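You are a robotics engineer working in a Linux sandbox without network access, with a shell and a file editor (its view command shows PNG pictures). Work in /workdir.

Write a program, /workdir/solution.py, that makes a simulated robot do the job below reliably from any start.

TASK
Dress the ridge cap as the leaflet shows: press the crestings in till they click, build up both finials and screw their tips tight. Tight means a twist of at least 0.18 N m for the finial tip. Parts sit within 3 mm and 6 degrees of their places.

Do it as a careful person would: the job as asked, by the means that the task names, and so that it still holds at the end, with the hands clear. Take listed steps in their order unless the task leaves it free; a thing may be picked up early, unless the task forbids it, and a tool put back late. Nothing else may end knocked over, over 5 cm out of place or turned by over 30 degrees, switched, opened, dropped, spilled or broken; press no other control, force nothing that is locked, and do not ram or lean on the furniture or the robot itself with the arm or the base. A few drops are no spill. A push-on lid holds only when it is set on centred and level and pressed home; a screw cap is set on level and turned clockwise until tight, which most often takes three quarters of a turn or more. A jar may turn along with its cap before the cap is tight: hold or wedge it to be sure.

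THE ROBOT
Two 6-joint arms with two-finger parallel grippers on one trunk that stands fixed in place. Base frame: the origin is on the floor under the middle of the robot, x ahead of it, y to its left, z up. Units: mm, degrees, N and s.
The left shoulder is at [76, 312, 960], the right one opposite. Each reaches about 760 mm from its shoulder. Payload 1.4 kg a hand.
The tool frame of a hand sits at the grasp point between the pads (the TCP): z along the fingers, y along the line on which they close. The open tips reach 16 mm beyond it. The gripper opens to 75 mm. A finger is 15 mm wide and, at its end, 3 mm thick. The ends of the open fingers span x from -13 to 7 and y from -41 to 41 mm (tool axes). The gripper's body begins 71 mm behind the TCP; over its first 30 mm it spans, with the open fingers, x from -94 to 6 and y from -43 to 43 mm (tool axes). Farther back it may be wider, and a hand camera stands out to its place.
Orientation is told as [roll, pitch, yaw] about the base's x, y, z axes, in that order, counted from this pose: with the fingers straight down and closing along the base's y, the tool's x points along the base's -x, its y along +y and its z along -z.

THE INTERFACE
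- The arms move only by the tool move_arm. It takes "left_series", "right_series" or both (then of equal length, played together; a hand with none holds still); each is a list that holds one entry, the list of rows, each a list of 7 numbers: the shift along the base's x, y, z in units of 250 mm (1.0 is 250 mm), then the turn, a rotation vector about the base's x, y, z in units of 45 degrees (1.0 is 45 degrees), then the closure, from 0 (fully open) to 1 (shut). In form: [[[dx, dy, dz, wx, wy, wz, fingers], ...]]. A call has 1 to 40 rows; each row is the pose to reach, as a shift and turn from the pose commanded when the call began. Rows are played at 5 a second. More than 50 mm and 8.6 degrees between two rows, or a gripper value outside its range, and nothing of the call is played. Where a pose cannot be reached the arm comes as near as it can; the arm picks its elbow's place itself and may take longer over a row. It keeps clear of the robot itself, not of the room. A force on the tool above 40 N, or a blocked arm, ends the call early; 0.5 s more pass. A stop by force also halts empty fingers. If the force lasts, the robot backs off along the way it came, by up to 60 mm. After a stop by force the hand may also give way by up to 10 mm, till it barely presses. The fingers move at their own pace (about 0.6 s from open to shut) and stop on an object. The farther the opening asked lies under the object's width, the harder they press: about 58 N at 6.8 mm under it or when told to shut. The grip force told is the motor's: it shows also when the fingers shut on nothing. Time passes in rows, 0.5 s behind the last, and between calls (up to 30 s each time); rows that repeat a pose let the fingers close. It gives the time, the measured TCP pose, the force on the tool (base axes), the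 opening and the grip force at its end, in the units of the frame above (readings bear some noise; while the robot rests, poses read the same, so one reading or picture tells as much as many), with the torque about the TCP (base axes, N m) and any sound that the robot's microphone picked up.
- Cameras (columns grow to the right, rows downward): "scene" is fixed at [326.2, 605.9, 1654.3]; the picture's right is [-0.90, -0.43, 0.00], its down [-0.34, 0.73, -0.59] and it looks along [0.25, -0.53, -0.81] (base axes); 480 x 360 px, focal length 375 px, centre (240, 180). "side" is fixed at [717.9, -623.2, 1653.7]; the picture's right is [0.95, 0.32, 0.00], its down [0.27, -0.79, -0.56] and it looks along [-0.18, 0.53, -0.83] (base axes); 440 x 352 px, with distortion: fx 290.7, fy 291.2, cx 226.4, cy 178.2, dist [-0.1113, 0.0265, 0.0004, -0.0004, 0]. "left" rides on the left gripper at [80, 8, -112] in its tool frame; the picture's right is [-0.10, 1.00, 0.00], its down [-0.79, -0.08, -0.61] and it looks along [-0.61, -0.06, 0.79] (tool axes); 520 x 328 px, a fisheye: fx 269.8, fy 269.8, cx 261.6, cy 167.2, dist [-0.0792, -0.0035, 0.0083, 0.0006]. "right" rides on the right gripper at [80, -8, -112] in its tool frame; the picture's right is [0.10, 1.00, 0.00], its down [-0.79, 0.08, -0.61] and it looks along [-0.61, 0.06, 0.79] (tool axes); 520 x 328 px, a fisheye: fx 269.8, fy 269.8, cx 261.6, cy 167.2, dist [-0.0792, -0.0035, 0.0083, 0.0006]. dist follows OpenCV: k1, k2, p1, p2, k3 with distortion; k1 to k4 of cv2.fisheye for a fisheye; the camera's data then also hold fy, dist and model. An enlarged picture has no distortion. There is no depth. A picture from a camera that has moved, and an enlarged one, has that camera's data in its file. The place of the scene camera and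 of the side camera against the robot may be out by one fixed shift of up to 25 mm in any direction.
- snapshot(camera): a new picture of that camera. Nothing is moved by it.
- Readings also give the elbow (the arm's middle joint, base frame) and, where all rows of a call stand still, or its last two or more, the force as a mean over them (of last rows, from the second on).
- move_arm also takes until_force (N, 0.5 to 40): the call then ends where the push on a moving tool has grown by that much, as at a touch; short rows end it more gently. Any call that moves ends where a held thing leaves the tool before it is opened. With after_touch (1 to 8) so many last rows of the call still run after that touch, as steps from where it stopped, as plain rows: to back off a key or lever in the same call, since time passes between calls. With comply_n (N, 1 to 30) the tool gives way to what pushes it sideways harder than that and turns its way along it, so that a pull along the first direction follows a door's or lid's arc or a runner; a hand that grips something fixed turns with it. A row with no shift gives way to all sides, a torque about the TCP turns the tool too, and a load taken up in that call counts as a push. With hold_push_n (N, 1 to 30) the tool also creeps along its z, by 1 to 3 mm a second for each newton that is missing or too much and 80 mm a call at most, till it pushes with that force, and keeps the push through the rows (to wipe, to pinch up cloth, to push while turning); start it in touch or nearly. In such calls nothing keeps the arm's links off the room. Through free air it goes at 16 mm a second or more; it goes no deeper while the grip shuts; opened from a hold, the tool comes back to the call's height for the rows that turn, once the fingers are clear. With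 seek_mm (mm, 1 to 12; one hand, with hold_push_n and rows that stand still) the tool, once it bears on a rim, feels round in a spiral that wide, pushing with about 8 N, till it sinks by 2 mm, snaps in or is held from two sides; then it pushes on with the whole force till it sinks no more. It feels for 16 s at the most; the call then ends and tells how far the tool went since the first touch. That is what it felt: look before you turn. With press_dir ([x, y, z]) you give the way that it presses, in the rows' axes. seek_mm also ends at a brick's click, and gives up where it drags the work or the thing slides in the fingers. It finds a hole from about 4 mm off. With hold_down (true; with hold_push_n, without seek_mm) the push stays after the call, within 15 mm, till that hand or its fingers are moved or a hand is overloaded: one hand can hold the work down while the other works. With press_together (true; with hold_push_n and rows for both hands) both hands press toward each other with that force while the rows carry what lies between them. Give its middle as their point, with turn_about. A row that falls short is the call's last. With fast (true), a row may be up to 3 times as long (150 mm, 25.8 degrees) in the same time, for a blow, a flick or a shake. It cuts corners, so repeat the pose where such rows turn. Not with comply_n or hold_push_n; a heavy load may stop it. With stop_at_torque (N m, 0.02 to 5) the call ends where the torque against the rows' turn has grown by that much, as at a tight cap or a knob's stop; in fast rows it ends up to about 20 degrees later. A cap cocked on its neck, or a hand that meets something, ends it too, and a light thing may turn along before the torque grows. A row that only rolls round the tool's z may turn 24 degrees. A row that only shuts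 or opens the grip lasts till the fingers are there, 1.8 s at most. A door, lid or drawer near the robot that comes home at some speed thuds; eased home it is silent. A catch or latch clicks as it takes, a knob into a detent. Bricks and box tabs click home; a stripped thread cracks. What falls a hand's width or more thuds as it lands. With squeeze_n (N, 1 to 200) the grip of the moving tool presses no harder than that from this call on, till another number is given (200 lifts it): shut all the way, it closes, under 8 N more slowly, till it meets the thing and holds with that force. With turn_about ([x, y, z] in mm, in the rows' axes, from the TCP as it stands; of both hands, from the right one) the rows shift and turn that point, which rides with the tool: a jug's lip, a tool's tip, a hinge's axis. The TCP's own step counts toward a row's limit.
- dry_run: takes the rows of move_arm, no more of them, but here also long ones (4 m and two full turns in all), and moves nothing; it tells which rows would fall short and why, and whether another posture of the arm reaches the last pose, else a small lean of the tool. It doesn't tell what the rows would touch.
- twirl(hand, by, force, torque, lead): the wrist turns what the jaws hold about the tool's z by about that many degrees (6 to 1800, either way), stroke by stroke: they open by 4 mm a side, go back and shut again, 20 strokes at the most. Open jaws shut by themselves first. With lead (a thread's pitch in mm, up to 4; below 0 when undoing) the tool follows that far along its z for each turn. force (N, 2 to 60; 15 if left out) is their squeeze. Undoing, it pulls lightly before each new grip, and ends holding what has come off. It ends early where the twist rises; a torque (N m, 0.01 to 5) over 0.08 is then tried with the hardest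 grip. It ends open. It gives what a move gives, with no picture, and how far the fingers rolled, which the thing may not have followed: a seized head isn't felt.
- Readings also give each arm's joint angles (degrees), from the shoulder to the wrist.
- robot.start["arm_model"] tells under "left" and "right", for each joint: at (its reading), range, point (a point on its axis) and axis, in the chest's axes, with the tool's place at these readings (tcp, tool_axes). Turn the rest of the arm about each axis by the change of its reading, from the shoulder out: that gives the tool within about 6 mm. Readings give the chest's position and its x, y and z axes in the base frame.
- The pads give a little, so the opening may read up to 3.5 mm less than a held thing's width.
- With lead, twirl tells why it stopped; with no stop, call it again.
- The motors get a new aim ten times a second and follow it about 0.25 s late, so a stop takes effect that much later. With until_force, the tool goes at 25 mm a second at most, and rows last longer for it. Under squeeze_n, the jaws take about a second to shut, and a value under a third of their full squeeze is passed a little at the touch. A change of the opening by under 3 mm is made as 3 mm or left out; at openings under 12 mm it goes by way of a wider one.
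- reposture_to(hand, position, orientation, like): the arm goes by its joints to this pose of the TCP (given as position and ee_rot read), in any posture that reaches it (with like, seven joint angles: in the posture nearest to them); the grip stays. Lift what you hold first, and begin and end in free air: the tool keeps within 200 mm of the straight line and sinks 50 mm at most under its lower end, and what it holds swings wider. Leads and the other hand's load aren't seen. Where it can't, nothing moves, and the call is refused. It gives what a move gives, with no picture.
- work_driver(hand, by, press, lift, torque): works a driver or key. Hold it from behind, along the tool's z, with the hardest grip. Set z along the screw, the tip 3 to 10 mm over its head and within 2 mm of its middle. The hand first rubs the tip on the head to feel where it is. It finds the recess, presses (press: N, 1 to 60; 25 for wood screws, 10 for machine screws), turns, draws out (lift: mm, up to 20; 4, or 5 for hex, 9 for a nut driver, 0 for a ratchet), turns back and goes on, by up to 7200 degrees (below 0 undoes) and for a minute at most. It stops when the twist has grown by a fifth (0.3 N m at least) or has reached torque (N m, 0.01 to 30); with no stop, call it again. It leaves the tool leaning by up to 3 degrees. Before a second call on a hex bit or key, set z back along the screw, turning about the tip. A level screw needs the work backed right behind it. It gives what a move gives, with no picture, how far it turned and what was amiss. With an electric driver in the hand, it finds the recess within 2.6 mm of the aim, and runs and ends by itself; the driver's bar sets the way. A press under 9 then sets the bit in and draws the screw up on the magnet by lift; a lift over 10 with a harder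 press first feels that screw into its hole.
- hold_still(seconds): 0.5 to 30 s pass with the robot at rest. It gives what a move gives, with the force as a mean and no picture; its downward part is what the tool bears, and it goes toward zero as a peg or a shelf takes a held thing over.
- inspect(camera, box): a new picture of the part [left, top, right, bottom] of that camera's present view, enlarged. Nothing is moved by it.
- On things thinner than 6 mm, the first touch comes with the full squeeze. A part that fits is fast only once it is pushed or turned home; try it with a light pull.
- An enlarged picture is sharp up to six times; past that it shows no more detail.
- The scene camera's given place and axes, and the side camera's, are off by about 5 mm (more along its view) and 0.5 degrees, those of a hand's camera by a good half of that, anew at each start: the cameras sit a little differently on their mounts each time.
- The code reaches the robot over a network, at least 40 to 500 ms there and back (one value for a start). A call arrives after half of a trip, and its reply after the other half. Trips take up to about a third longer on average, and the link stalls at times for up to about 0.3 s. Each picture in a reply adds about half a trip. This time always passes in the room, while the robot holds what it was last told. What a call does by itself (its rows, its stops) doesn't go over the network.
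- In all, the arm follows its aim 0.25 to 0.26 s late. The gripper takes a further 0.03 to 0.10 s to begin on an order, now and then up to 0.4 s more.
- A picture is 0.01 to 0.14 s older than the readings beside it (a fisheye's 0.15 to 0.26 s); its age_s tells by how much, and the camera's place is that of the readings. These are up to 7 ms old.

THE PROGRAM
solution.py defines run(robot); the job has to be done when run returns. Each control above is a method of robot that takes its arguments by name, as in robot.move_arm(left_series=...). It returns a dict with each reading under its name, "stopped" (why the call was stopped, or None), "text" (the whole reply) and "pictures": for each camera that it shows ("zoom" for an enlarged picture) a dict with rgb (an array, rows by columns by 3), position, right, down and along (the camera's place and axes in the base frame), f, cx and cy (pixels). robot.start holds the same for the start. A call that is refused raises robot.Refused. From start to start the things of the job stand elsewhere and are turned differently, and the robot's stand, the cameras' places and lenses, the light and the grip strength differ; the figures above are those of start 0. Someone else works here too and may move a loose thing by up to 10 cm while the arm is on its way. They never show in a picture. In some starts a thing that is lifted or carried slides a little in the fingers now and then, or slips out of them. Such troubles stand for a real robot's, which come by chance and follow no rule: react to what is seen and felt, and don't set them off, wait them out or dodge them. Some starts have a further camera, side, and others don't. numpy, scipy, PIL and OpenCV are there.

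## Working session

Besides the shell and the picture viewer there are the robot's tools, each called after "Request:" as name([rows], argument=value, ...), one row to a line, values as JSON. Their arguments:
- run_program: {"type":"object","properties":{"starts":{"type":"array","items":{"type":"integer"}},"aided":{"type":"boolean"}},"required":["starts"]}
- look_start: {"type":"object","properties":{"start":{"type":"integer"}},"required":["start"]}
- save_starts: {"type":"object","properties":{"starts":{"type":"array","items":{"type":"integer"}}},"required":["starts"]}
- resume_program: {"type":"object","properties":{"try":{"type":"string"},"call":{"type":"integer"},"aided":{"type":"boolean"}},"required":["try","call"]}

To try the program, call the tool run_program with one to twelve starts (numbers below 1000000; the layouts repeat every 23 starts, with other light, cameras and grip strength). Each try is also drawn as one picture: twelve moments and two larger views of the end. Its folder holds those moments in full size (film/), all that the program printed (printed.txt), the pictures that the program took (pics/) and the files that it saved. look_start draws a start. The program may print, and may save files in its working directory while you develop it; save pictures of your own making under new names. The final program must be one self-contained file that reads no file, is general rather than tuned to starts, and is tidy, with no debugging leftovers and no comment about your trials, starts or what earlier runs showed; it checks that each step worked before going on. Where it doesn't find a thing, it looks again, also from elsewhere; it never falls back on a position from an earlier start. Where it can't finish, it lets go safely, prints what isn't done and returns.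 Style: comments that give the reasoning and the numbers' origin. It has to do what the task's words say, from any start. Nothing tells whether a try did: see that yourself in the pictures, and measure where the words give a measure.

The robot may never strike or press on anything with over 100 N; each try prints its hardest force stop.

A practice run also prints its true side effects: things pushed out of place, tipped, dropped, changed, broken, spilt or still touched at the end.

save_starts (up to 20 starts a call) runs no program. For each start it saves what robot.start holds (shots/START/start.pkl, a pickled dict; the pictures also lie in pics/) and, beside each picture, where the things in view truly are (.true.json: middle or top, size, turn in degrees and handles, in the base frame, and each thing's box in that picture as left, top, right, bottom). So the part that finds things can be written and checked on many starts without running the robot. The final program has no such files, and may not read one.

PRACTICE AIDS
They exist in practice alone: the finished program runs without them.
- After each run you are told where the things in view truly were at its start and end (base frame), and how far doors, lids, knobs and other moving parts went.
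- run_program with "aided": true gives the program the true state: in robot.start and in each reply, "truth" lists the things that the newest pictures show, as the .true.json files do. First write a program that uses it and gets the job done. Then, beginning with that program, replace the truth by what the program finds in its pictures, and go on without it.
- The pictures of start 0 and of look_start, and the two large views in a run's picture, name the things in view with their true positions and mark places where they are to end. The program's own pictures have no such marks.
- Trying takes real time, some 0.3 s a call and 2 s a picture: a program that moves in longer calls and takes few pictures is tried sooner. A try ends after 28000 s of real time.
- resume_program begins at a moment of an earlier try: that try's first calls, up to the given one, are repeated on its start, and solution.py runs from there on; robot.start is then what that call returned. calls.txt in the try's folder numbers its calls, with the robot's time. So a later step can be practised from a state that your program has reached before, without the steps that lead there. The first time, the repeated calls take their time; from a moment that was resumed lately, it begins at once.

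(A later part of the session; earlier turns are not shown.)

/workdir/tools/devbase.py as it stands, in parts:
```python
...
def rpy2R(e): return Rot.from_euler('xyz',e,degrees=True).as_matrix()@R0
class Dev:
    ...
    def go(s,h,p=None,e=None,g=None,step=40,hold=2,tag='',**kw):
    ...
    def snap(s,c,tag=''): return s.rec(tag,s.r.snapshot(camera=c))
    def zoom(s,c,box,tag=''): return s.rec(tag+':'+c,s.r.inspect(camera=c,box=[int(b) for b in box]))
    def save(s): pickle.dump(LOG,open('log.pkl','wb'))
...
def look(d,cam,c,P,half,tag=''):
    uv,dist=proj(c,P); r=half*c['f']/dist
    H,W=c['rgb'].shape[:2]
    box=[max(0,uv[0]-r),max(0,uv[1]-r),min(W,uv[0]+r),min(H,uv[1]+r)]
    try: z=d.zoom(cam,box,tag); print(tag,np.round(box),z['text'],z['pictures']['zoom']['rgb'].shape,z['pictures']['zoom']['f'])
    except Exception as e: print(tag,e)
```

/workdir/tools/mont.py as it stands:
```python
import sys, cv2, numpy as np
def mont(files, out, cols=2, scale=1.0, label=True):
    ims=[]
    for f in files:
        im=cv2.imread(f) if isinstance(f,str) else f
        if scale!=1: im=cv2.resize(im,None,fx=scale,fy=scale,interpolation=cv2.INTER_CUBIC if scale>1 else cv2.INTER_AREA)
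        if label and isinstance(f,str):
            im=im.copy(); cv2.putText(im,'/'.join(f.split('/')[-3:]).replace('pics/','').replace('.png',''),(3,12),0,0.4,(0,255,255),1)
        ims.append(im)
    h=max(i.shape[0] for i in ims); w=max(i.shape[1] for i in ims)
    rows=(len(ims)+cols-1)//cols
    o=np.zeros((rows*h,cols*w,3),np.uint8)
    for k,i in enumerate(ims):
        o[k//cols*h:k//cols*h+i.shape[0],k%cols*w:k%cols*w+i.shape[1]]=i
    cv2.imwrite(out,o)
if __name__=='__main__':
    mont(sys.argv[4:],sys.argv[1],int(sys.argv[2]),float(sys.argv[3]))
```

View /workdir/v/a.png

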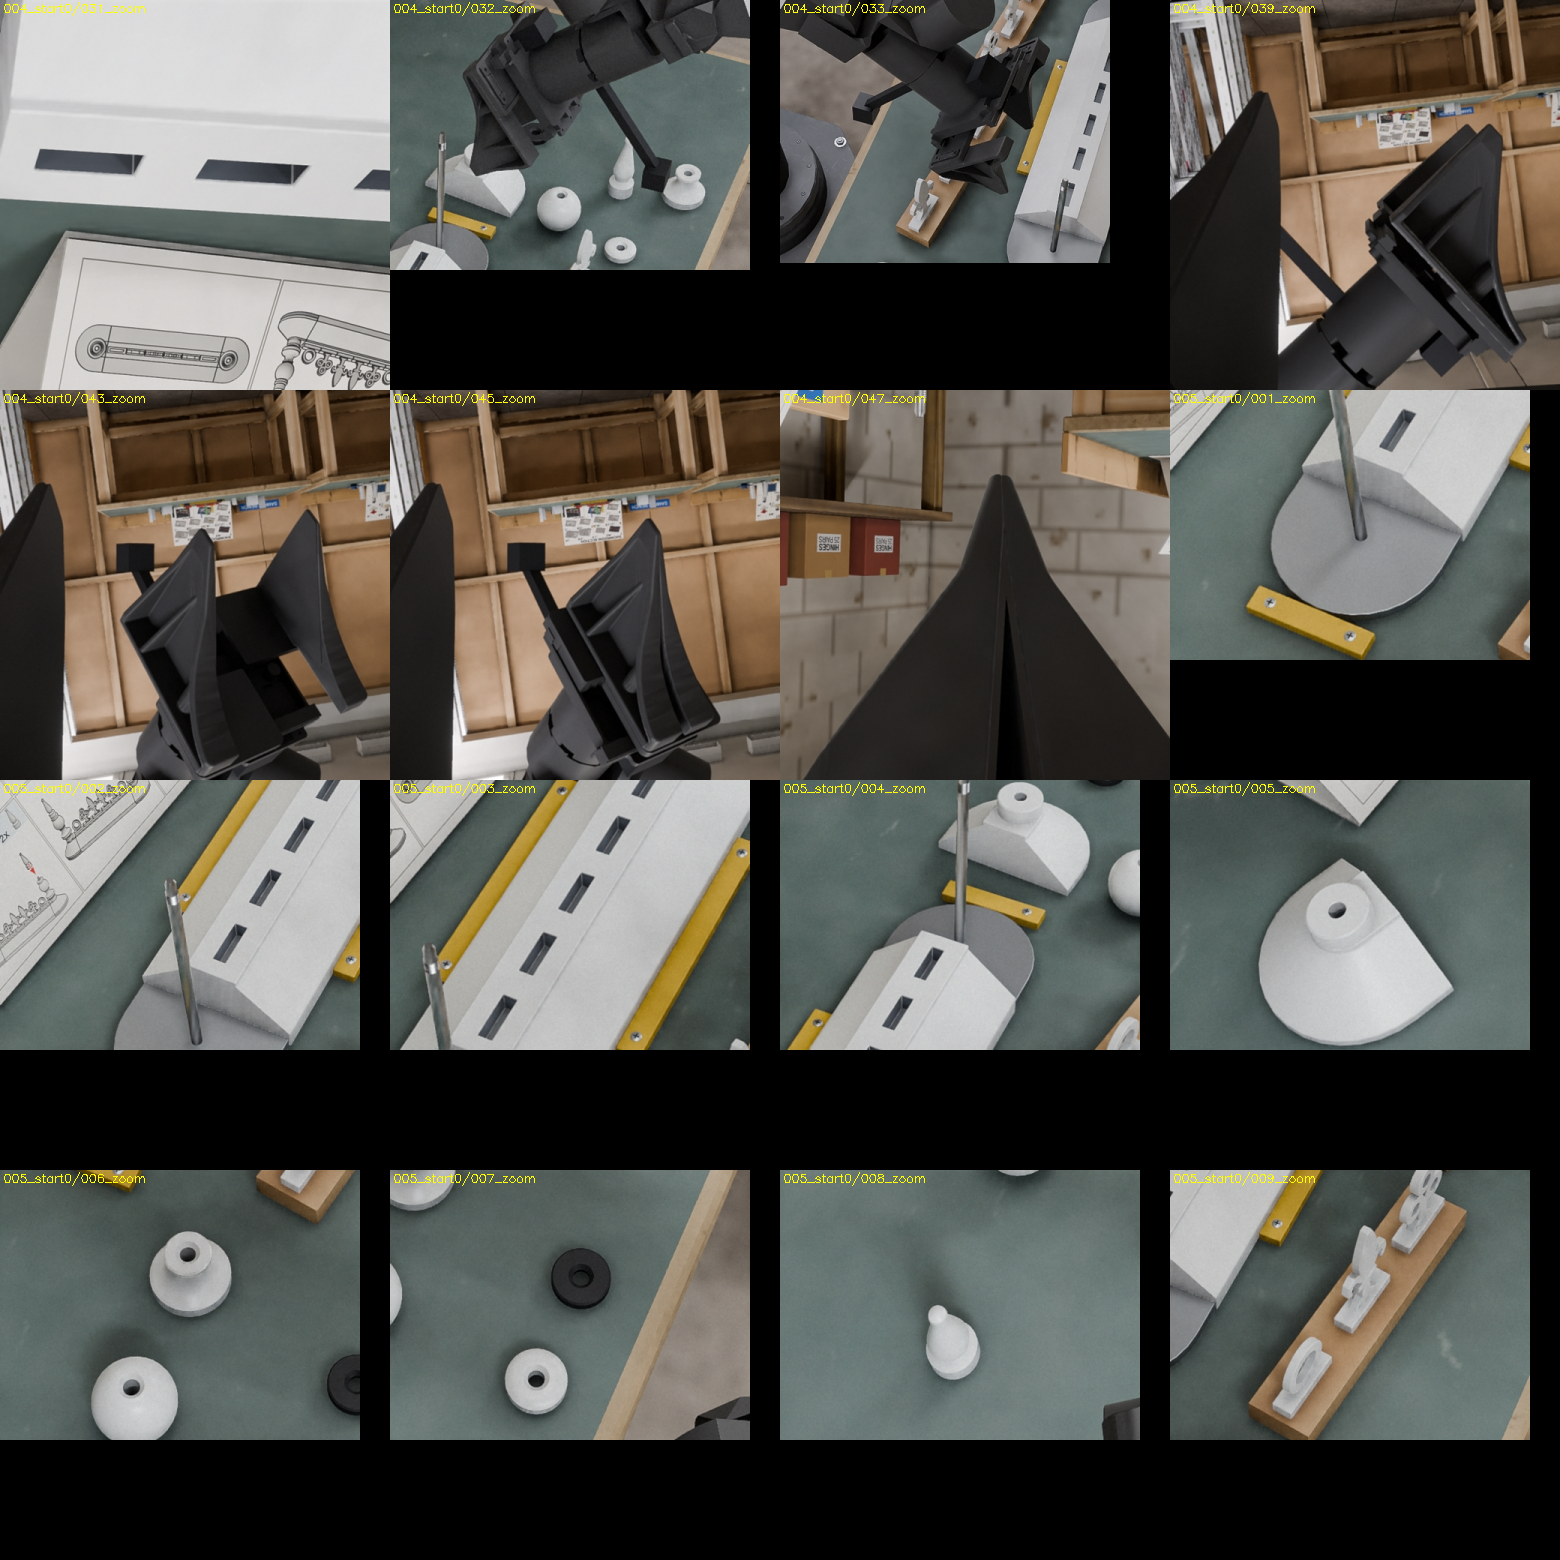

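```bash
cd /workdir; cat > tools/e3.py <<'EOF'
import builtins
def run(robot):
    d=Dev(robot); P=builtins.print; builtins_print=P
    globals()['print']=lambda *a,**k: None
    for h,s in (('right',-1),('left',1)):
        d.go(h,[560,s*500,950],[0,-15,s*20],g=0)
        for g in (0,0.35,0.6,0.85,1):
            d.go(h,g=g,hold=6); c=d.snap(h,'fing')['pictures'][h]
            d.zoom(h,[130,80,390,327],'fing')
            st=d.last; R=rpy2R(st[h+'_ee_rot']); w=st[h+'_grip_width']
            for m in ((1,-1) if g<0.5 else (0,)):
                look(d,h,c,np.array(st[h+'_position'])+R@[0,m*w/2,0],24 if m else 30,'fing')
    # side views of the right hand from the fixed scene camera
    c=robot.start['pictures']['scene']
    d.go('left',[300,520,1000],[0,0,0],g=0)
    for e in ([0,-50,20],[35,-50,0],[-40,-50,20]):
        d.go('right',[560,-250,1050],e,g=0); st=d.last; R=rpy2R(st['right_ee_rot'])
        look(d,'scene',c,np.array(st['right_position'])+R@[-10,0,-70],130,'hand')
        look(d,'scene',c,np.array(st['right_position'])+R@[-25,0,-25],70,'hand')
    d.save()
EOF
cat tools/devbase.py tools/kin.py tools/e3.py > solution.py
```

```text
(no output)
```

Request:
run_program(starts=[0,2,4], aided=true)

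```text
start 0: the program ran to its end; ended at 49 s after 56 calls; force stops 0; side effects: none; picture: runs/009_start0/film.png
truly, at the start (base frame, mm): end hood middle [773.0, 346.0, 767.0], turned 68.0 degrees; weather washer middle [454.0, 254.0, 744.0], turned 76.0 degrees; finial pedestal middle [571.0, 234.0, 758.0], turned 84.0 degrees; finial globe middle [560.0, 321.0, 762.0], turned 56.0 degrees; finial collar middle [453.0, 318.0, 746.0], turned 77.0 degrees; end hood middle [676.0, -370.0, 767.0], turned -94.0 degrees; weather washer middle [650.0, -468.0, 744.0], turned -98.0 degrees; finial pedestal middle [459.0, -441.0, 758.0], turned -117.0 degrees; finial globe middle [574.0, -339.0, 762.0], turned -76.0 degrees; finial collar middle [494.0, -323.0, 746.0], turned -77.0 degrees; lily cresting middle [527.0, 68.0, 793.0], turned -97.0 degrees; clover cresting middle [518.0, -4.0, 783.0], turned -97.0 degrees; ring cresting middle [536.0, 139.0, 774.0], turned -97.0 degrees; finial tip middle [538.0, 441.0, 779.0], turned -117.0 degrees; lily cresting middle [514.0, -238.0, 793.0], turned -99.0 degrees; clover cresting middle [537.0, -96.0, 783.0], turned -99.0 degrees
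truly, at the end (base frame, mm): end hood middle [773.0, 346.0, 767.0], turned 68.0 degrees; weather washer middle [454.0, 254.0, 744.0], turned 76.0 degrees; finial pedestal middle [571.0, 234.0, 758.0], turned 84.0 degrees; finial globe middle [560.0, 321.0, 762.0], turned 56.0 degrees; finial collar middle [453.0, 318.0, 746.0], turned 77.0 degrees; end hood middle [676.0, -370.0, 767.0], turned -94.0 degrees; weather washer middle [650.0, -468.0, 744.0], turned -98.0 degrees; finial pedestal middle [459.0, -441.0, 758.0], turned -117.0 degrees; finial globe middle [574.0, -339.0, 762.0], turned -76.0 degrees; finial collar middle [494.0, -323.0, 746.0], turned -77.0 degrees; lily cresting middle [527.0, 68.0, 793.0], turned -97.0 degrees; clover cresting middle [518.0, -4.0, 783.0], turned -97.0 degrees; ring cresting middle [536.0, 139.0, 774.0], turned -97.0 degrees; finial tip middle [538.0, 441.0, 779.0], turned -117.0 degrees; lily cresting middle [514.0, -238.0, 793.0], turned -99.0 degrees; clover cresting middle [537.0, -96.0, 783.0], turned -99.0 degrees

start 2: the program ran to its end; ended at 45 s after 56 calls; force stops 0; side effects: none; picture: runs/009_start2/film.png
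truly, at the start (base frame, mm): end hood middle [765.0, 297.0, 767.0], turned 54.0 degrees; weather washer middle [451.0, 246.0, 744.0], turned 113.0 degrees; finial pedestal middle [561.0, 126.0, 758.0], turned 119.0 degrees; finial globe middle [551.0, 353.0, 762.0], turned 84.0 degrees; finial collar middle [547.0, 289.0, 746.0], turned 82.0 degrees; end hood middle [749.0, -373.0, 767.0], turned -84.0 degrees; weather washer middle [611.0, -492.0, 744.0], turned -118.0 degrees; finial pedestal middle [504.0, -464.0, 758.0], turned -99.0 degrees; finial globe middle [552.0, -339.0, 762.0], turned -103.0 degrees; finial collar middle [459.0, -333.0, 746.0], turned -73.0 degrees; lily cresting middle [477.0, 85.0, 793.0], turned -87.0 degrees; clover cresting middle [480.0, 13.0, 783.0], turned -87.0 degrees; ring cresting middle [473.0, 157.0, 774.0], turned -87.0 degrees; finial tip middle [486.0, 364.0, 779.0], turned -66.0 degrees; lily cresting middle [494.0, -249.0, 793.0], turned -101.0 degrees; clover cresting middle [522.0, -108.0, 783.0], turned -101.0 degrees
truly, at the end (base frame, mm): end hood middle [765.0, 297.0, 767.0], turned 54.0 degrees; weather washer middle [451.0, 246.0, 744.0], turned 113.0 degrees; finial pedestal middle [561.0, 126.0, 758.0], turned 119.0 degrees; finial globe middle [551.0, 353.0, 762.0], turned 84.0 degrees; finial collar middle [547.0, 289.0, 746.0], turned 82.0 degrees; end hood middle [749.0, -373.0, 767.0], turned -84.0 degrees; weather washer middle [611.0, -492.0, 744.0], turned -118.0 degrees; finial pedestal middle [504.0, -464.0, 758.0], turned -99.0 degrees; finial globe middle [552.0, -339.0, 762.0], turned -103.0 degrees; finial collar middle [459.0, -333.0, 746.0], turned -73.0 degrees; lily cresting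 middle [477.0, 85.0, 793.0], turned -87.0 degrees; clover cresting middle [480.0, 13.0, 783.0], turned -87.0 degrees; ring cresting middle [473.0, 157.0, 774.0], turned -87.0 degrees; finial tip middle [486.0, 364.0, 779.0], turned -66.0 degrees; lily cresting middle [494.0, -249.0, 793.0], turned -101.0 degrees; clover cresting middle [522.0, -108.0, 783.0], turned -101.0 degrees

start 4: the program ran to its end; ended at 61 s after 56 calls; force stops 0; side effects: none; picture: runs/009_start4/film.png
truly, at the start (base frame, mm): end hood middle [792.0, 262.0, 767.0], turned 76.0 degrees; weather washer middle [474.0, 231.0, 744.0], turned 71.0 degrees; finial pedestal middle [576.0, 282.0, 758.0], turned 81.0 degrees; finial globe middle [639.0, 364.0, 762.0], turned 103.0 degrees; finial collar middle [459.0, 306.0, 746.0], turned 58.0 degrees; end hood middle [811.0, -459.0, 767.0], turned -58.0 degrees; weather washer middle [555.0, -495.0, 744.0], turned -68.0 degrees; finial pedestal middle [460.0, -403.0, 758.0], turned -82.0 degrees; finial globe middle [635.0, -377.0, 762.0], turned -66.0 degrees; finial collar middle [509.0, -331.0, 746.0], turned -54.0 degrees; lily cresting middle [479.0, 89.0, 793.0], turned -70.0 degrees; clover cresting middle [504.0, 22.0, 783.0], turned -70.0 degrees; ring cresting middle [455.0, 157.0, 774.0], turned -70.0 degrees; finial tip middle [560.0, 399.0, 779.0], turned -99.0 degrees; lily cresting middle [504.0, -229.0, 793.0], turned -80.0 degrees; clover cresting middle [478.0, -87.0, 783.0], turned -80.0 degrees
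truly, at the end (base frame, mm): end hood middle [792.0, 262.0, 767.0], turned 76.0 degrees; weather washer middle [474.0, 231.0, 744.0], turned 71.0 degrees; finial pedestal middle [576.0, 282.0, 758.0], turned 81.0 degrees; finial globe middle [639.0, 364.0, 762.0], turned 103.0 degrees; finial collar middle [459.0, 306.0, 746.0], turned 58.0 degrees; end hood middle [811.0, -459.0, 767.0], turned -58.0 degrees; weather washer middle [555.0, -495.0, 744.0], turned -68.0 degrees; finial pedestal middle [460.0, -403.0, 758.0], turned -82.0 degrees; finial globe middle [635.0, -377.0, 762.0], turned -66.0 degrees; finial collar middle [509.0, -331.0, 746.0], turned -54.0 degrees; lily cresting middle [479.0, 89.0, 793.0], turned -70.0 degrees; clover cresting middle [504.0, 22.0, 783.0], turned -70.0 degrees; ring cresting middle [455.0, 157.0, 774.0], turned -70.0 degrees; finial tip middle [560.0, 399.0, 779.0], turned -99.0 degrees; lily cresting middle [504.0, -229.0, 793.0], turned -80.0 degrees; clover cresting middle [478.0, -87.0, 783.0], turned -80.0 degrees
```

```bash
cd /workdir; ls runs/009_start0/pics/*.png | tr '\n' ' '
```

```text
runs/009_start0/pics/000_left.png runs/009_start0/pics/000_right.png runs/009_start0/pics/000_scene.png runs/009_start0/pics/000_side.png runs/009_start0/pics/003_right.png runs/009_start0/pics/004_zoom.png runs/009_start0/pics/005_zoom.png runs/009_start0/pics/006_zoom.png runs/009_start0/pics/009_right.png runs/009_start0/pics/010_zoom.png runs/009_start0/pics/011_zoom.png runs/009_start0/pics/012_zoom.png runs/009_start0/pics/015_right.png runs/009_start0/pics/016_zoom.png runs/009_start0/pics/017_zoom.png runs/009_start0/pics/019_right.png runs/009_start0/pics/020_zoom.png runs/009_start0/pics/021_zoom.png runs/009_start0/pics/024_right.png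 runs/009_start0/pics/025_zoom.png runs/009_start0/pics/026_zoom.png runs/009_start0/pics/030_left.png runs/009_start0/pics/031_zoom.png runs/009_start0/pics/032_zoom.png runs/009_start0/pics/033_zoom.png runs/009_start0/pics/035_left.png runs/009_start0/pics/036_zoom.png runs/009_start0/pics/037_zoom.png runs/009_start0/pics/038_zoom.png runs/009_start0/pics/041_left.png runs/009_start0/pics/042_zoom.png runs/009_start0/pics/043_zoom.png runs/009_start0/pics/045_left.png runs/009_start0/pics/046_zoom.png runs/009_start0/pics/047_zoom.png runs/009_start0/pics/050_left.png runs/009_start0/pics/051_zoom.png runs/009_start0/pics/052_zoom.png runs/009_start0/pics/056_zoom.png runs/009_start0/pics/057_zoom.png runs/009_start0/pics/059_zoom.png runs/009_start0/pics/060_zoom.png runs/009_start0/pics/063_zoom.png runs/009_start0/pics/064_zoom.png 
```

```bash
cd /workdir; python3 tools/mont.py v/a.png 3 1 runs/009_start0/pics/0{04,05,06,16,17,26}_zoom.png;  python3 tools/mont.py v/b.png 3 1.1 runs/009_start{0,2}/pics/0{56,59,63,57,60,64}_zoom.png
```

```text
[ WARN:0@0.062] global loadsave.cpp:275 findDecoder imread_('runs/009_start2/pics/057_zoom.png'): can't open/read file: check file path/integrity
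Traceback (most recent call last):
  File "/workdir/tools/mont.py", line 17, in <module>
    mont(sys.argv[4:],sys.argv[1],int(sys.argv[2]),float(sys.argv[3]))
    ~~~~^^^^^^^^^^^^^^^^^^^^^^^^^^^^^^^^^^^^^^^^^^^^^^^^^^^^^^^^^^^^^^
  File "/workdir/tools/mont.py", line 6, in mont
    if scale!=1: im=cv2.resize(im,None,fx=scale,fy=scale,interpolation=cv2.INTER_CUBIC if scale>1 else cv2.INTER_AREA)
                    ~~~~~~~~~~^^^^^^^^^^^^^^^^^^^^^^^^^^^^^^^^^^^^^^^^^^^^^^^^^^^^^^^^^^^^^^^^^^^^^^^^^^^^^^^^^^^^^^^^
cv2.error: OpenCV(4.12.0) /io/opencv/modules/imgproc/src/resize.cpp:4208: error: (-215:Assertion failed) !ssize.empty() in function 'resize'
```

View /workdir/v/a.png

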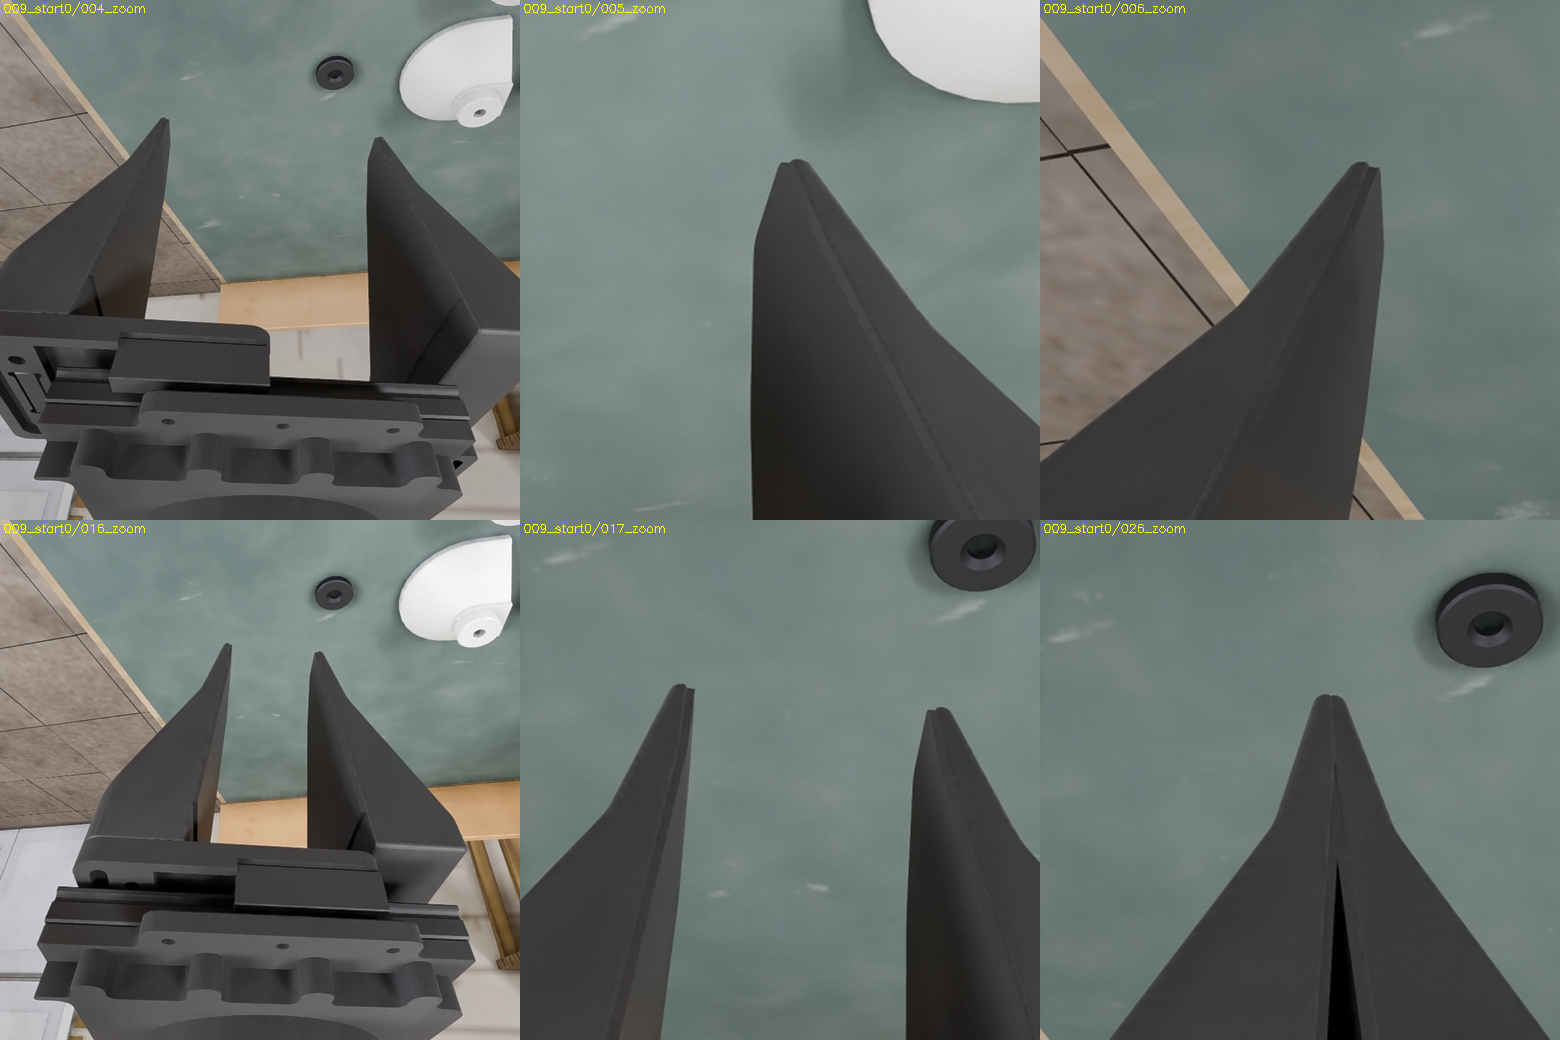

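View /workdir/v/b.png

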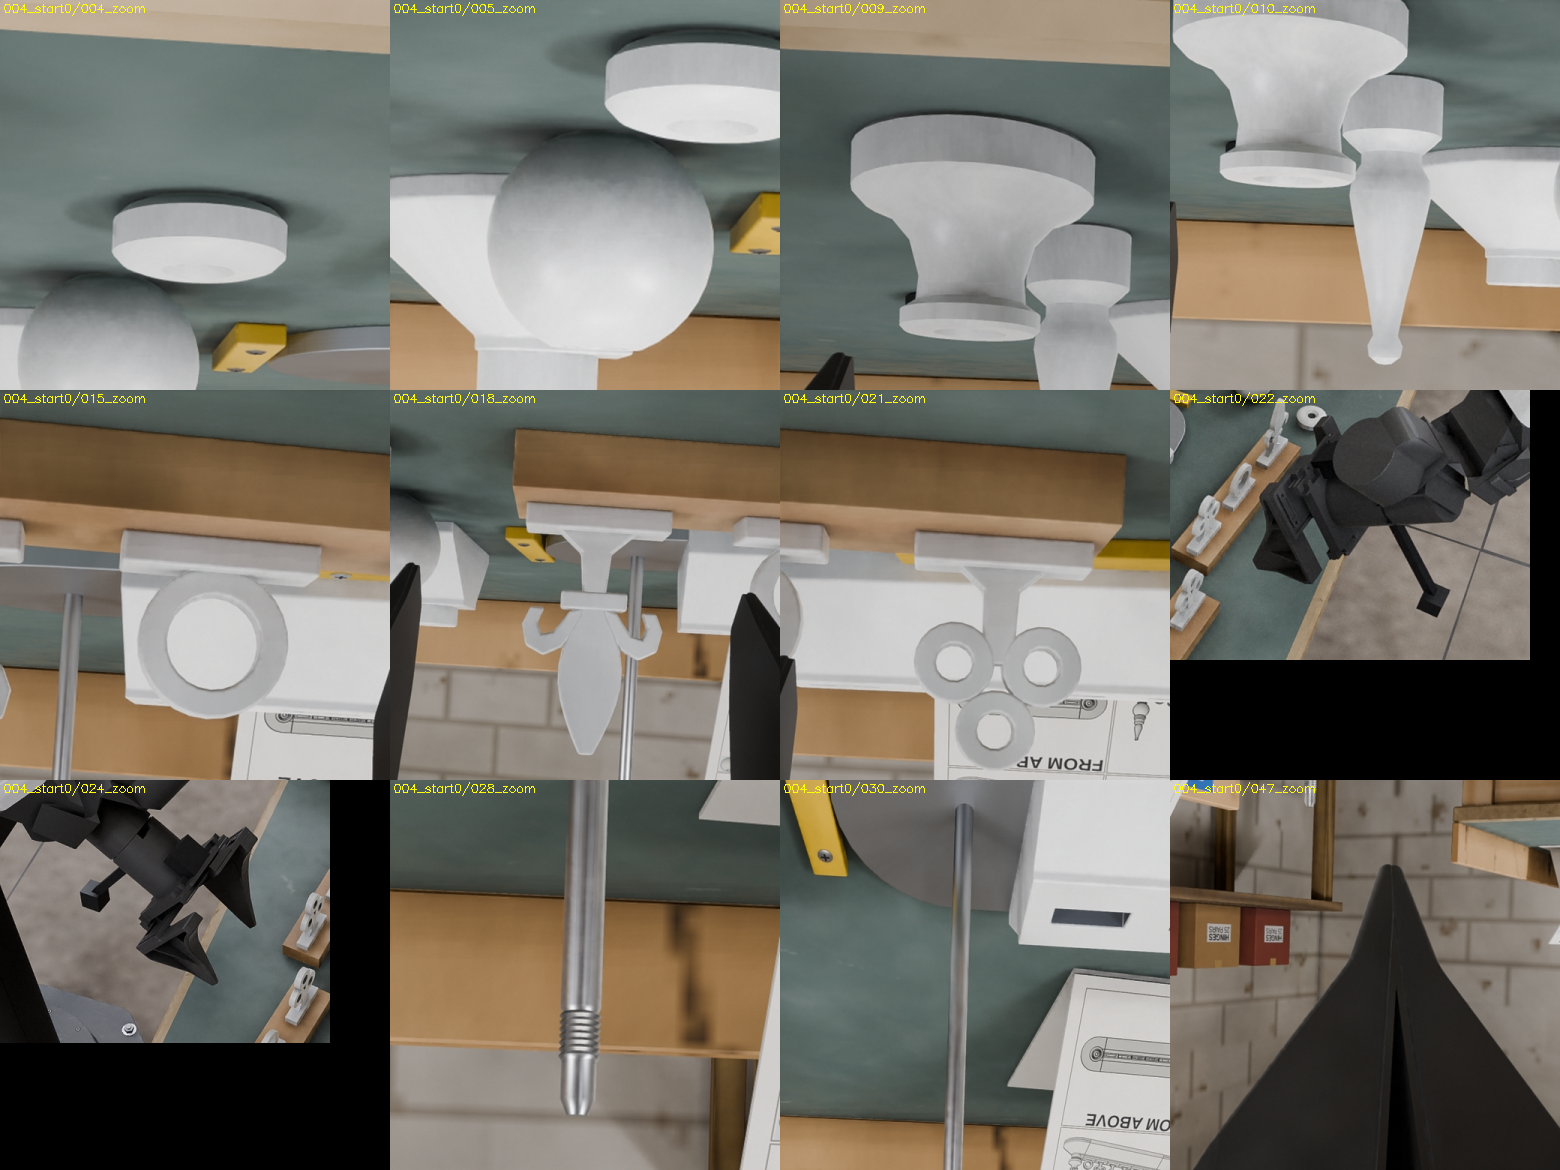

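```bash
cd /workdir; python3 tools/mont.py v/b.png 3 1.1 $(ls runs/009_start0/pics/*zoom.png | tail -6)  $(ls runs/009_start2/pics/*zoom.png | tail -6)
```

```text
(no output)
```

View /workdir/v/b.png

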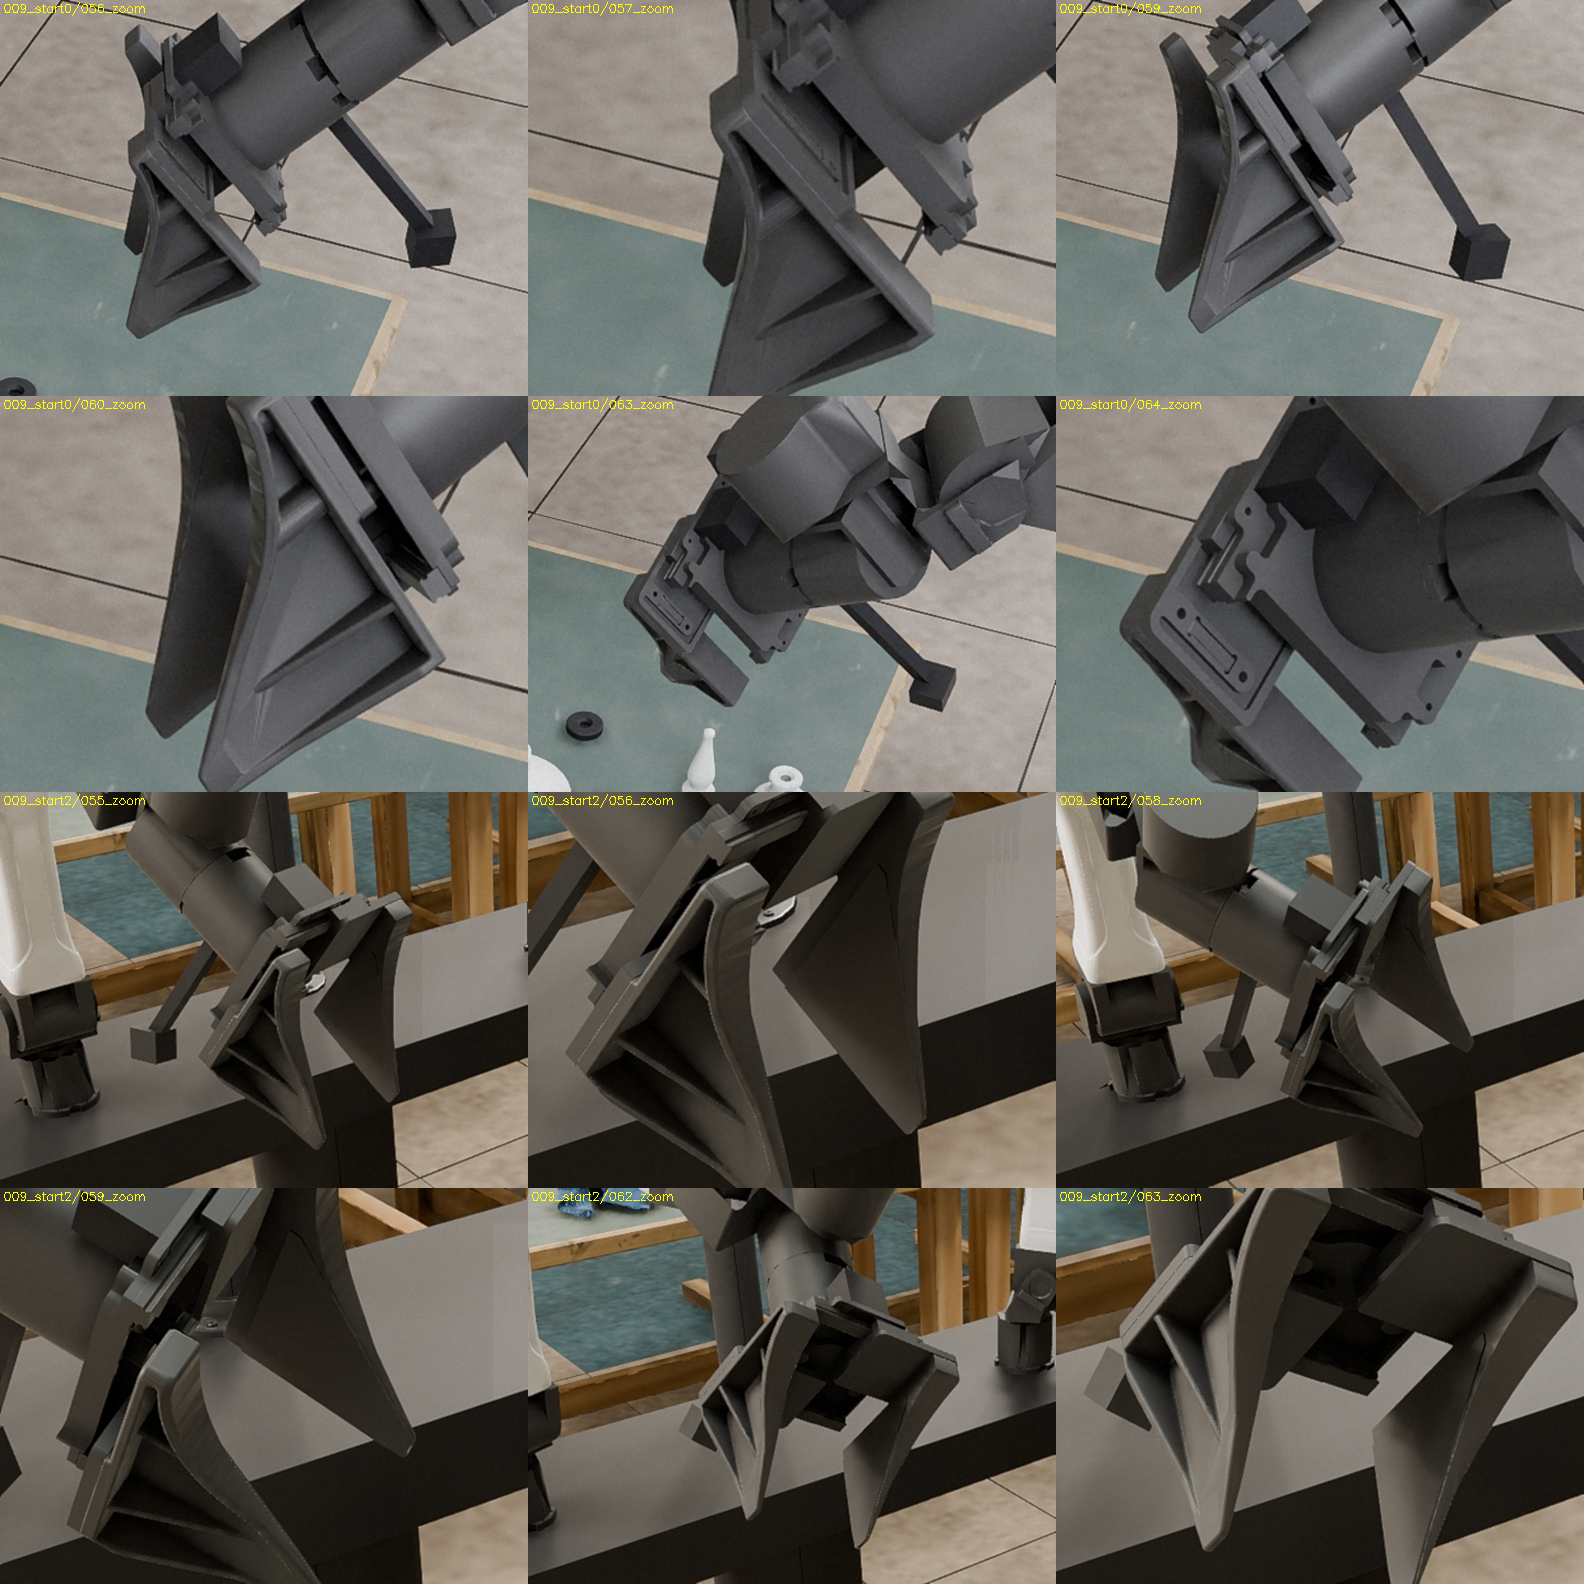

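```bash
cd /workdir; df -h . /tmp | cat; du -sh runs/009_start0; cat runs/009_start0/pics/005_zoom.json; echo; head -12 runs/009_start0/calls.txt | cut -c1-200
cat > src/10_geometry.py <<'EOF'

# ---------------------------------------------------------------- geometry

UP = np.array([0.0, 0.0, 1.0])


def unit(v):
    v = np.asarray(v, float)
    return v / (np.linalg.norm(v, axis=-1, keepdims=True) + 1e-12)


def turn(degrees):
    """The rotation matrix of a rotation vector given in degrees."""
    return cv2.Rodrigues(np.radians(np.asarray(degrees, float)))[0]


def turn_of(R):
    """The rotation vector, in degrees, of a rotation matrix."""
    return Rotation.from_matrix(R[:3, :3]).as_rotvec(degrees=True)


def pose(place=(0, 0, 0), R=np.eye(3)):
    T = np.eye(4)
    T[:3, :3], T[:3, 3] = R, place
    return T


def inverse(T):
    return pose(-T[:3, :3].T @ T[:3, 3], T[:3, :3].T)


def apply(T, points):
    return np.asarray(points, float) @ T[:3, :3].T + T[:3, 3]


def standing(x, y, z, yaw=0.0):
    return pose((x, y, z), turn((0, 0, yaw)))


def raised(T, height):
    return pose((0, 0, height)) @ T


def nudge(six):
    """A small motion (three shifts in mm, three turns in degrees) as a pose."""
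    return pose(six[:3], turn(six[3:]))


def between(A, B, share):
    """The pose that lies that share of the straight way from A to B."""
    return pose(A[:3, 3] + share * (B[:3, 3] - A[:3, 3]),
                turn(share * turn_of(B @ inverse(A))) @ A[:3, :3])


def wrap(angle, period=360.0):
    return (angle + period / 2) % period - period / 2


def heading(v):
    return np.degrees(np.arctan2(v[1], v[0]))


def angle_between(a, b):
    return np.degrees(np.arccos(np.clip(unit(a) @ unit(b), -1, 1)))


def hand_axes(lean, bearing):
    """Tool axes with the fingers leaning out from straight down toward a bearing."""
    return turn((0, 0, bearing)) @ turn((0, -lean, 0)) @ np.diag([-1.0, 1.0, -1.0])


# A piece is a closed mesh: (corners, triangles).

def loft(rings):
    """Joins rings of equally many corners, counter-clockwise and from the bottom up."""
    rings = np.array(rings, float)
    m, n = rings.shape[:2]
    this = np.arange(m * n).reshape(m, n)
    next_ = np.roll(this, -1, 1)
    triangles = [np.stack([this[:-1], next_[:-1], next_[1:]], -1).reshape(-1, 3),
                 np.stack([this[:-1], next_[1:], this[1:]], -1).reshape(-1, 3),
                 np.c_[np.full(n, m * n), next_[0], this[0]],
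                 np.c_[np.full(n, m * n + 1), this[-1], next_[-1]]]
    corners = np.vstack([rings.reshape(-1, 3), rings[0].mean(0), rings[-1].mean(0)])
    return corners, np.vstack(triangles)


def lathe(profile, sides=32):
    """A turned piece from its (radius, height) profile."""
    a = np.arange(sides) * 2 * np.pi / sides
    return loft([np.c_[r * np.cos(a), r * np.sin(a), np.full(sides, z)] for r, z in profile])


def plate(outline, thickness):
    """A flat piece in the x-z plane from its counter-clockwise outline."""
    return loft([[(x, y, z) for x, z in outline] for y in (thickness / 2, -thickness / 2)])


def block(*levels):
    """A piece from rectangles (x from, x to, y from, y to, z), from the bottom up."""
    return loft([[(x0, y0, z), (x1, y0, z), (x1, y1, z), (x0, y1, z)]
                 for x0, x1, y0, y1, z in levels])


def hoop(x, z, inner, outer, thickness, sides=24):
    """A flat ring in the x-z plane."""
    half = thickness / 2
    corners, triangles = lathe([(inner, -half), (outer, -half), (outer, half), (inner, half),
                                (inner, -half)], sides)
    corners = corners[:4 * sides]
    return (np.c_[corners[:, 0] + x, -corners[:, 2], corners[:, 1] + z],
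            triangles[:-2 * sides] % (4 * sides))


def moved(piece, T):
    return apply(T, piece[0]), piece[1]


class Shape:
    """Pieces joined into one mesh that knows its edges.

    tone is 1 for a thing that is mostly brighter than what lies behind it and -1 for a dark one.
    """

    def __init__(self, pieces, tone=1):
        self.tone = tone
        first = np.cumsum([0] + [len(corners) for corners, _ in pieces])
        self.corners = np.vstack([corners for corners, _ in pieces])
        self.triangles = np.vstack([tri + k for (_, tri), k in zip(pieces, first)])
        t = self.corners[self.triangles]
        self.normals = unit(np.cross(t[:, 1] - t[:, 0], t[:, 2] - t[:, 0]))
        sides = np.stack([self.triangles, np.roll(self.triangles, -1, 1)], -1).reshape(-1, 2)
        sides = np.sort(sides, 1)
        order = np.lexsort(sides.T)
        self.edges = sides[order[::2]]
        self.faces_at = (order // 3).reshape(-1, 2)
        # Flatter folds than this give no step in the shading that could be measured.
        self.creased = self.normals[self.faces_at].prod(1).sum(1) < np.cos(np.radians(28))
        self.middle = (self.corners.min(0) + self.corners.max(0)) / 2
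        self.radius = np.linalg.norm(self.corners - self.middle, axis=1).max()

    def facing(self, T):
        """Which triangles face a camera in whose frame the shape stands at T."""
        to_eye = inverse(T)[:3, 3] - self.corners[self.triangles[:, 0]]
        return (to_eye * self.normals).sum(1) > 0
EOF
cat > src/30_pictures.py <<'EOF'

# ---------------------------------------------------------------- pictures

class View:
    """One picture with its lens, and the edges in it."""

    def __init__(self, picture):
        self.rgb = picture["rgb"]
        self.size = np.array(self.rgb.shape[1::-1])
        U, _, V = np.linalg.svd(np.column_stack([picture[k] for k in ("right", "down", "along")]))
        self.told_pose = pose(picture["position"], U @ V)
        self.focal = np.array([picture["f"], picture.get("fy", picture["f"])])
        self.centre = np.array([picture["cx"], picture["cy"]]) - 0.5
        self.fisheye = None
        if picture.get("model") == "fisheye":
            self.fisheye = np.r_[picture["dist"][::-1], 1.0]
        # The root evens out the contrast of edges in light and in shade.
        self.image = cv2.GaussianBlur(np.sqrt(self.rgb.astype(np.float32) * 255), (0, 0), 0.8)
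        self._edge_maps = {}

    def pixels(self, points):
        """Where points of the camera's frame show in the picture."""
        across, depth = points[..., :2], points[..., 2:]
        if self.fisheye is None:
            return across / np.maximum(depth, 1e-3) * self.focal + self.centre
        r = np.linalg.norm(across, axis=-1, keepdims=True) + 1e-9
        angle = np.arctan2(r, depth)
        bent = angle * np.polyval(self.fisheye, np.minimum(angle, 1.4) ** 2)
        return across * bent / r * self.focal + self.centre

    def ray(self, pixel):
        """The direction, in the camera's frame, in which a pixel looks."""
        m = (np.asarray(pixel, float) - self.centre) / self.focal
        if self.fisheye is None:
            return unit([*m, 1.0])
        angle = bent = np.linalg.norm(m)
        for _ in range(8):
            angle = bent / np.polyval(self.fisheye, angle ** 2)
        return np.r_[unit(m) * np.sin(angle), np.cos(angle)]

    def shows(self, points, margin=3):
        at = self.pixels(points)
        # The fisheye's picture turns black some 60 degrees off its axis.
        return ((at > margin) & (at < self.size - 1 - margin)).all(-1) & (unit(points)[..., 2] > 0.5)

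    def edge_offsets(self, at, normals, sign, reach):
        """How far along its normal each point has its likeliest edge, and that edge's strength.

        sign is 1 where the picture should get darker along the normal, -1 brighter, 0 either.
        """
        steps = np.arange(-reach - 2, reach + 2.1)
        along = normals[:, ::-1] * (-1, 1)
        profile = 0
        for aside in (-2, 0, 2):
            P = ((at + aside * along)[:, None] + steps[:, None] * normals[:, None]).astype(np.float32)
            profile += cv2.remap(self.image, P[..., 0], P[..., 1], cv2.INTER_LINEAR,
                                 borderMode=cv2.BORDER_REPLICATE) / 3
        slope = (profile[:, 2:] - profile[:, :-2]) / 2
        strength = np.sqrt((slope ** 2).mean(2))
        before, here, after = strength[:, :-2], strength[:, 1:-1], strength[:, 2:]
        steps = steps[2:-2]
        peak = np.where((here >= before) & (here > after), here, 0)
        merit = peak / (peak + 2.5) * np.exp(-0.5 * (steps / (0.7 * reach)) ** 2)
        merit *= np.where(slope[:, 1:-1, 2] * sign[:, None] > 0, 0.5, 1)
        best = np.arange(len(at)), merit.argmax(1)
        curve = np.minimum(before[best] - 2 * here[best] + after[best], -1e-6)
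        offset = steps[best[1]] + np.clip(0.5 * (before[best] - after[best]) / curve, -0.5, 0.5)
        return offset, peak[best]

    def edge_maps(self, shrink):
        """How much of an edge there is near each pixel of the picture shrunk by that factor.

        Maps 0 to 15 are for the ways in which it may get brighter, 16 to 23 for edges of either
        sign. The mean over all ways is taken off, so that clutter earns nothing.
        """
        if shrink not in self._edge_maps:
            small = cv2.resize(self.image, None, fx=1 / shrink, fy=1 / shrink,
                               interpolation=cv2.INTER_AREA).min(2)
            gx, gy = cv2.Sobel(small, cv2.CV_32F, 1, 0) / 8, cv2.Sobel(small, cv2.CV_32F, 0, 1) / 8
            size = np.hypot(gx, gy) + 1e-3
            maps = []
            for a in np.arange(16, dtype=np.float32) * np.float32(np.pi / 8):
                m = size / (size + 4) * np.maximum((gx * np.cos(a) + gy * np.sin(a)) / size, 0) ** 6
                maps.append(cv2.GaussianBlur(cv2.dilate(m, np.ones((3, 3))), (0, 0), 1))
            maps = np.array(maps)
            opposite = np.roll(maps, 8, 0)
            maps = np.concatenate([np.maximum(maps, 0.5 * opposite),
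                                   0.7 * np.maximum(maps, opposite)[:8]]) - maps.mean(0)
            maps[:, [0, -1]] = maps[:, :, [0, -1]] = 0
            self._edge_maps[shrink] = maps
        return self._edge_maps[shrink]


def hidden(points, solids):
    """Which points of the camera's frame lie behind any of the solids (shape, pose)."""
    result = np.zeros(len(points), bool)
    distance = np.linalg.norm(points, axis=1)
    rays = points / distance[:, None]
    for shape, T in solids:
        middle = apply(T, shape.middle)
        near = np.nonzero(~result & (np.linalg.norm(np.cross(rays, middle), axis=1) < shape.radius))[0]
        if len(near):
            t = apply(T, shape.corners)[shape.triangles[shape.facing(T)]]
            walls = np.cross(t, np.roll(t, -1, 1))
            a, b, c = (rays[near] @ walls[:, k].T for k in range(3))
            i, j = np.nonzero((a <= 0) & (b <= 0) & (c <= 0))
            depth = (walls[j, 0] * t[j, 2]).sum(1) / (a[i, j] + b[i, j] + c[i, j] - 1e-12)
            result[near[i[(depth > 0) & (depth < distance[near[i]] - 0.6)]]] = True
    return result


Contour = namedtuple("Contour", "own points at normals sign")


def contour(view, shape, T, others=(), most=300):
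    """Points on the outline and the creases of a shape, as far as the view should show them.

    They come in the shape's own frame, in the camera's and in pixels, with outward normals.
    """
    front = shape.facing(T)[shape.faces_at]
    rim = front[:, 0] != front[:, 1]
    edges = np.nonzero(rim | (shape.creased & front[:, 0]))[0]
    A, B = (apply(T, shape.corners[shape.edges[edges, k]]) for k in (0, 1))
    length = np.linalg.norm(unit(A) - unit(B), axis=1) * view.focal[0]
    ends = np.cumsum(length)
    stations = np.arange(2, ends[-1], 4.0)
    i = np.searchsorted(ends, stations)
    points = B[i] + (A - B)[i] * ((ends[i] - stations) / length[i])[:, None]
    keep = np.nonzero(view.shows(points))[0]
    keep = keep[::1 + len(keep) // (2 * most)]
    keep = keep[~hidden(points[keep], [*others, (shape, T)])]
    i, points = i[keep], points[keep]
    at = view.pixels(points)
    normals = unit(view.pixels(points + 0.01 * unit(B - A)[i]) - at)[:, ::-1] * (1, -1)
    outward = shape.normals[shape.faces_at[edges[i]]].sum(1) @ T[:3, :3].T
    flip = (normals * (view.pixels(points + 0.01 * outward) - at)).sum(1) < 0
    normals[flip] *= -1
    return Contour(apply(inverse(T), points), points, at, normals, rim[edges[i]] * shape.tone)
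EOF
cat > src/00_head.py <<'EOF'
"""Dresses the ridge cap as its leaflet shows."""

from collections import namedtuple

import cv2
import numpy as np
from scipy.spatial.transform import Rotation
EOF
```

```text
Filesystem      Size  Used Avail Use% Mounted on
/dev/vda        252G  1.7G   80G   3% /
/dev/vda        252G  1.7G   80G   3% /
45M	runs/009_start0
{"position": [413.5, -472.9, 1044.2], "right": [0.1921, 0.9803, -0.0472], "down": [0.598, -0.0788, 0.7976], "along": [0.7781, -0.1815, -0.6014], "f": 1383.7, "cx": -126.0, "cy": 292.9, "age_s": 0.194}
1 2.0 s move_arm
2 4.2 s move_arm
3 4.4 s snapshot
4 4.7 s inspect
5 5.0 s inspect
6 5.3 s inspect
7 7.7 s move_arm
8 7.9 s snapshot
9 8.2 s inspect
10 8.6 s inspect
11 8.9 s inspect
12 11.3 s move_arm
```

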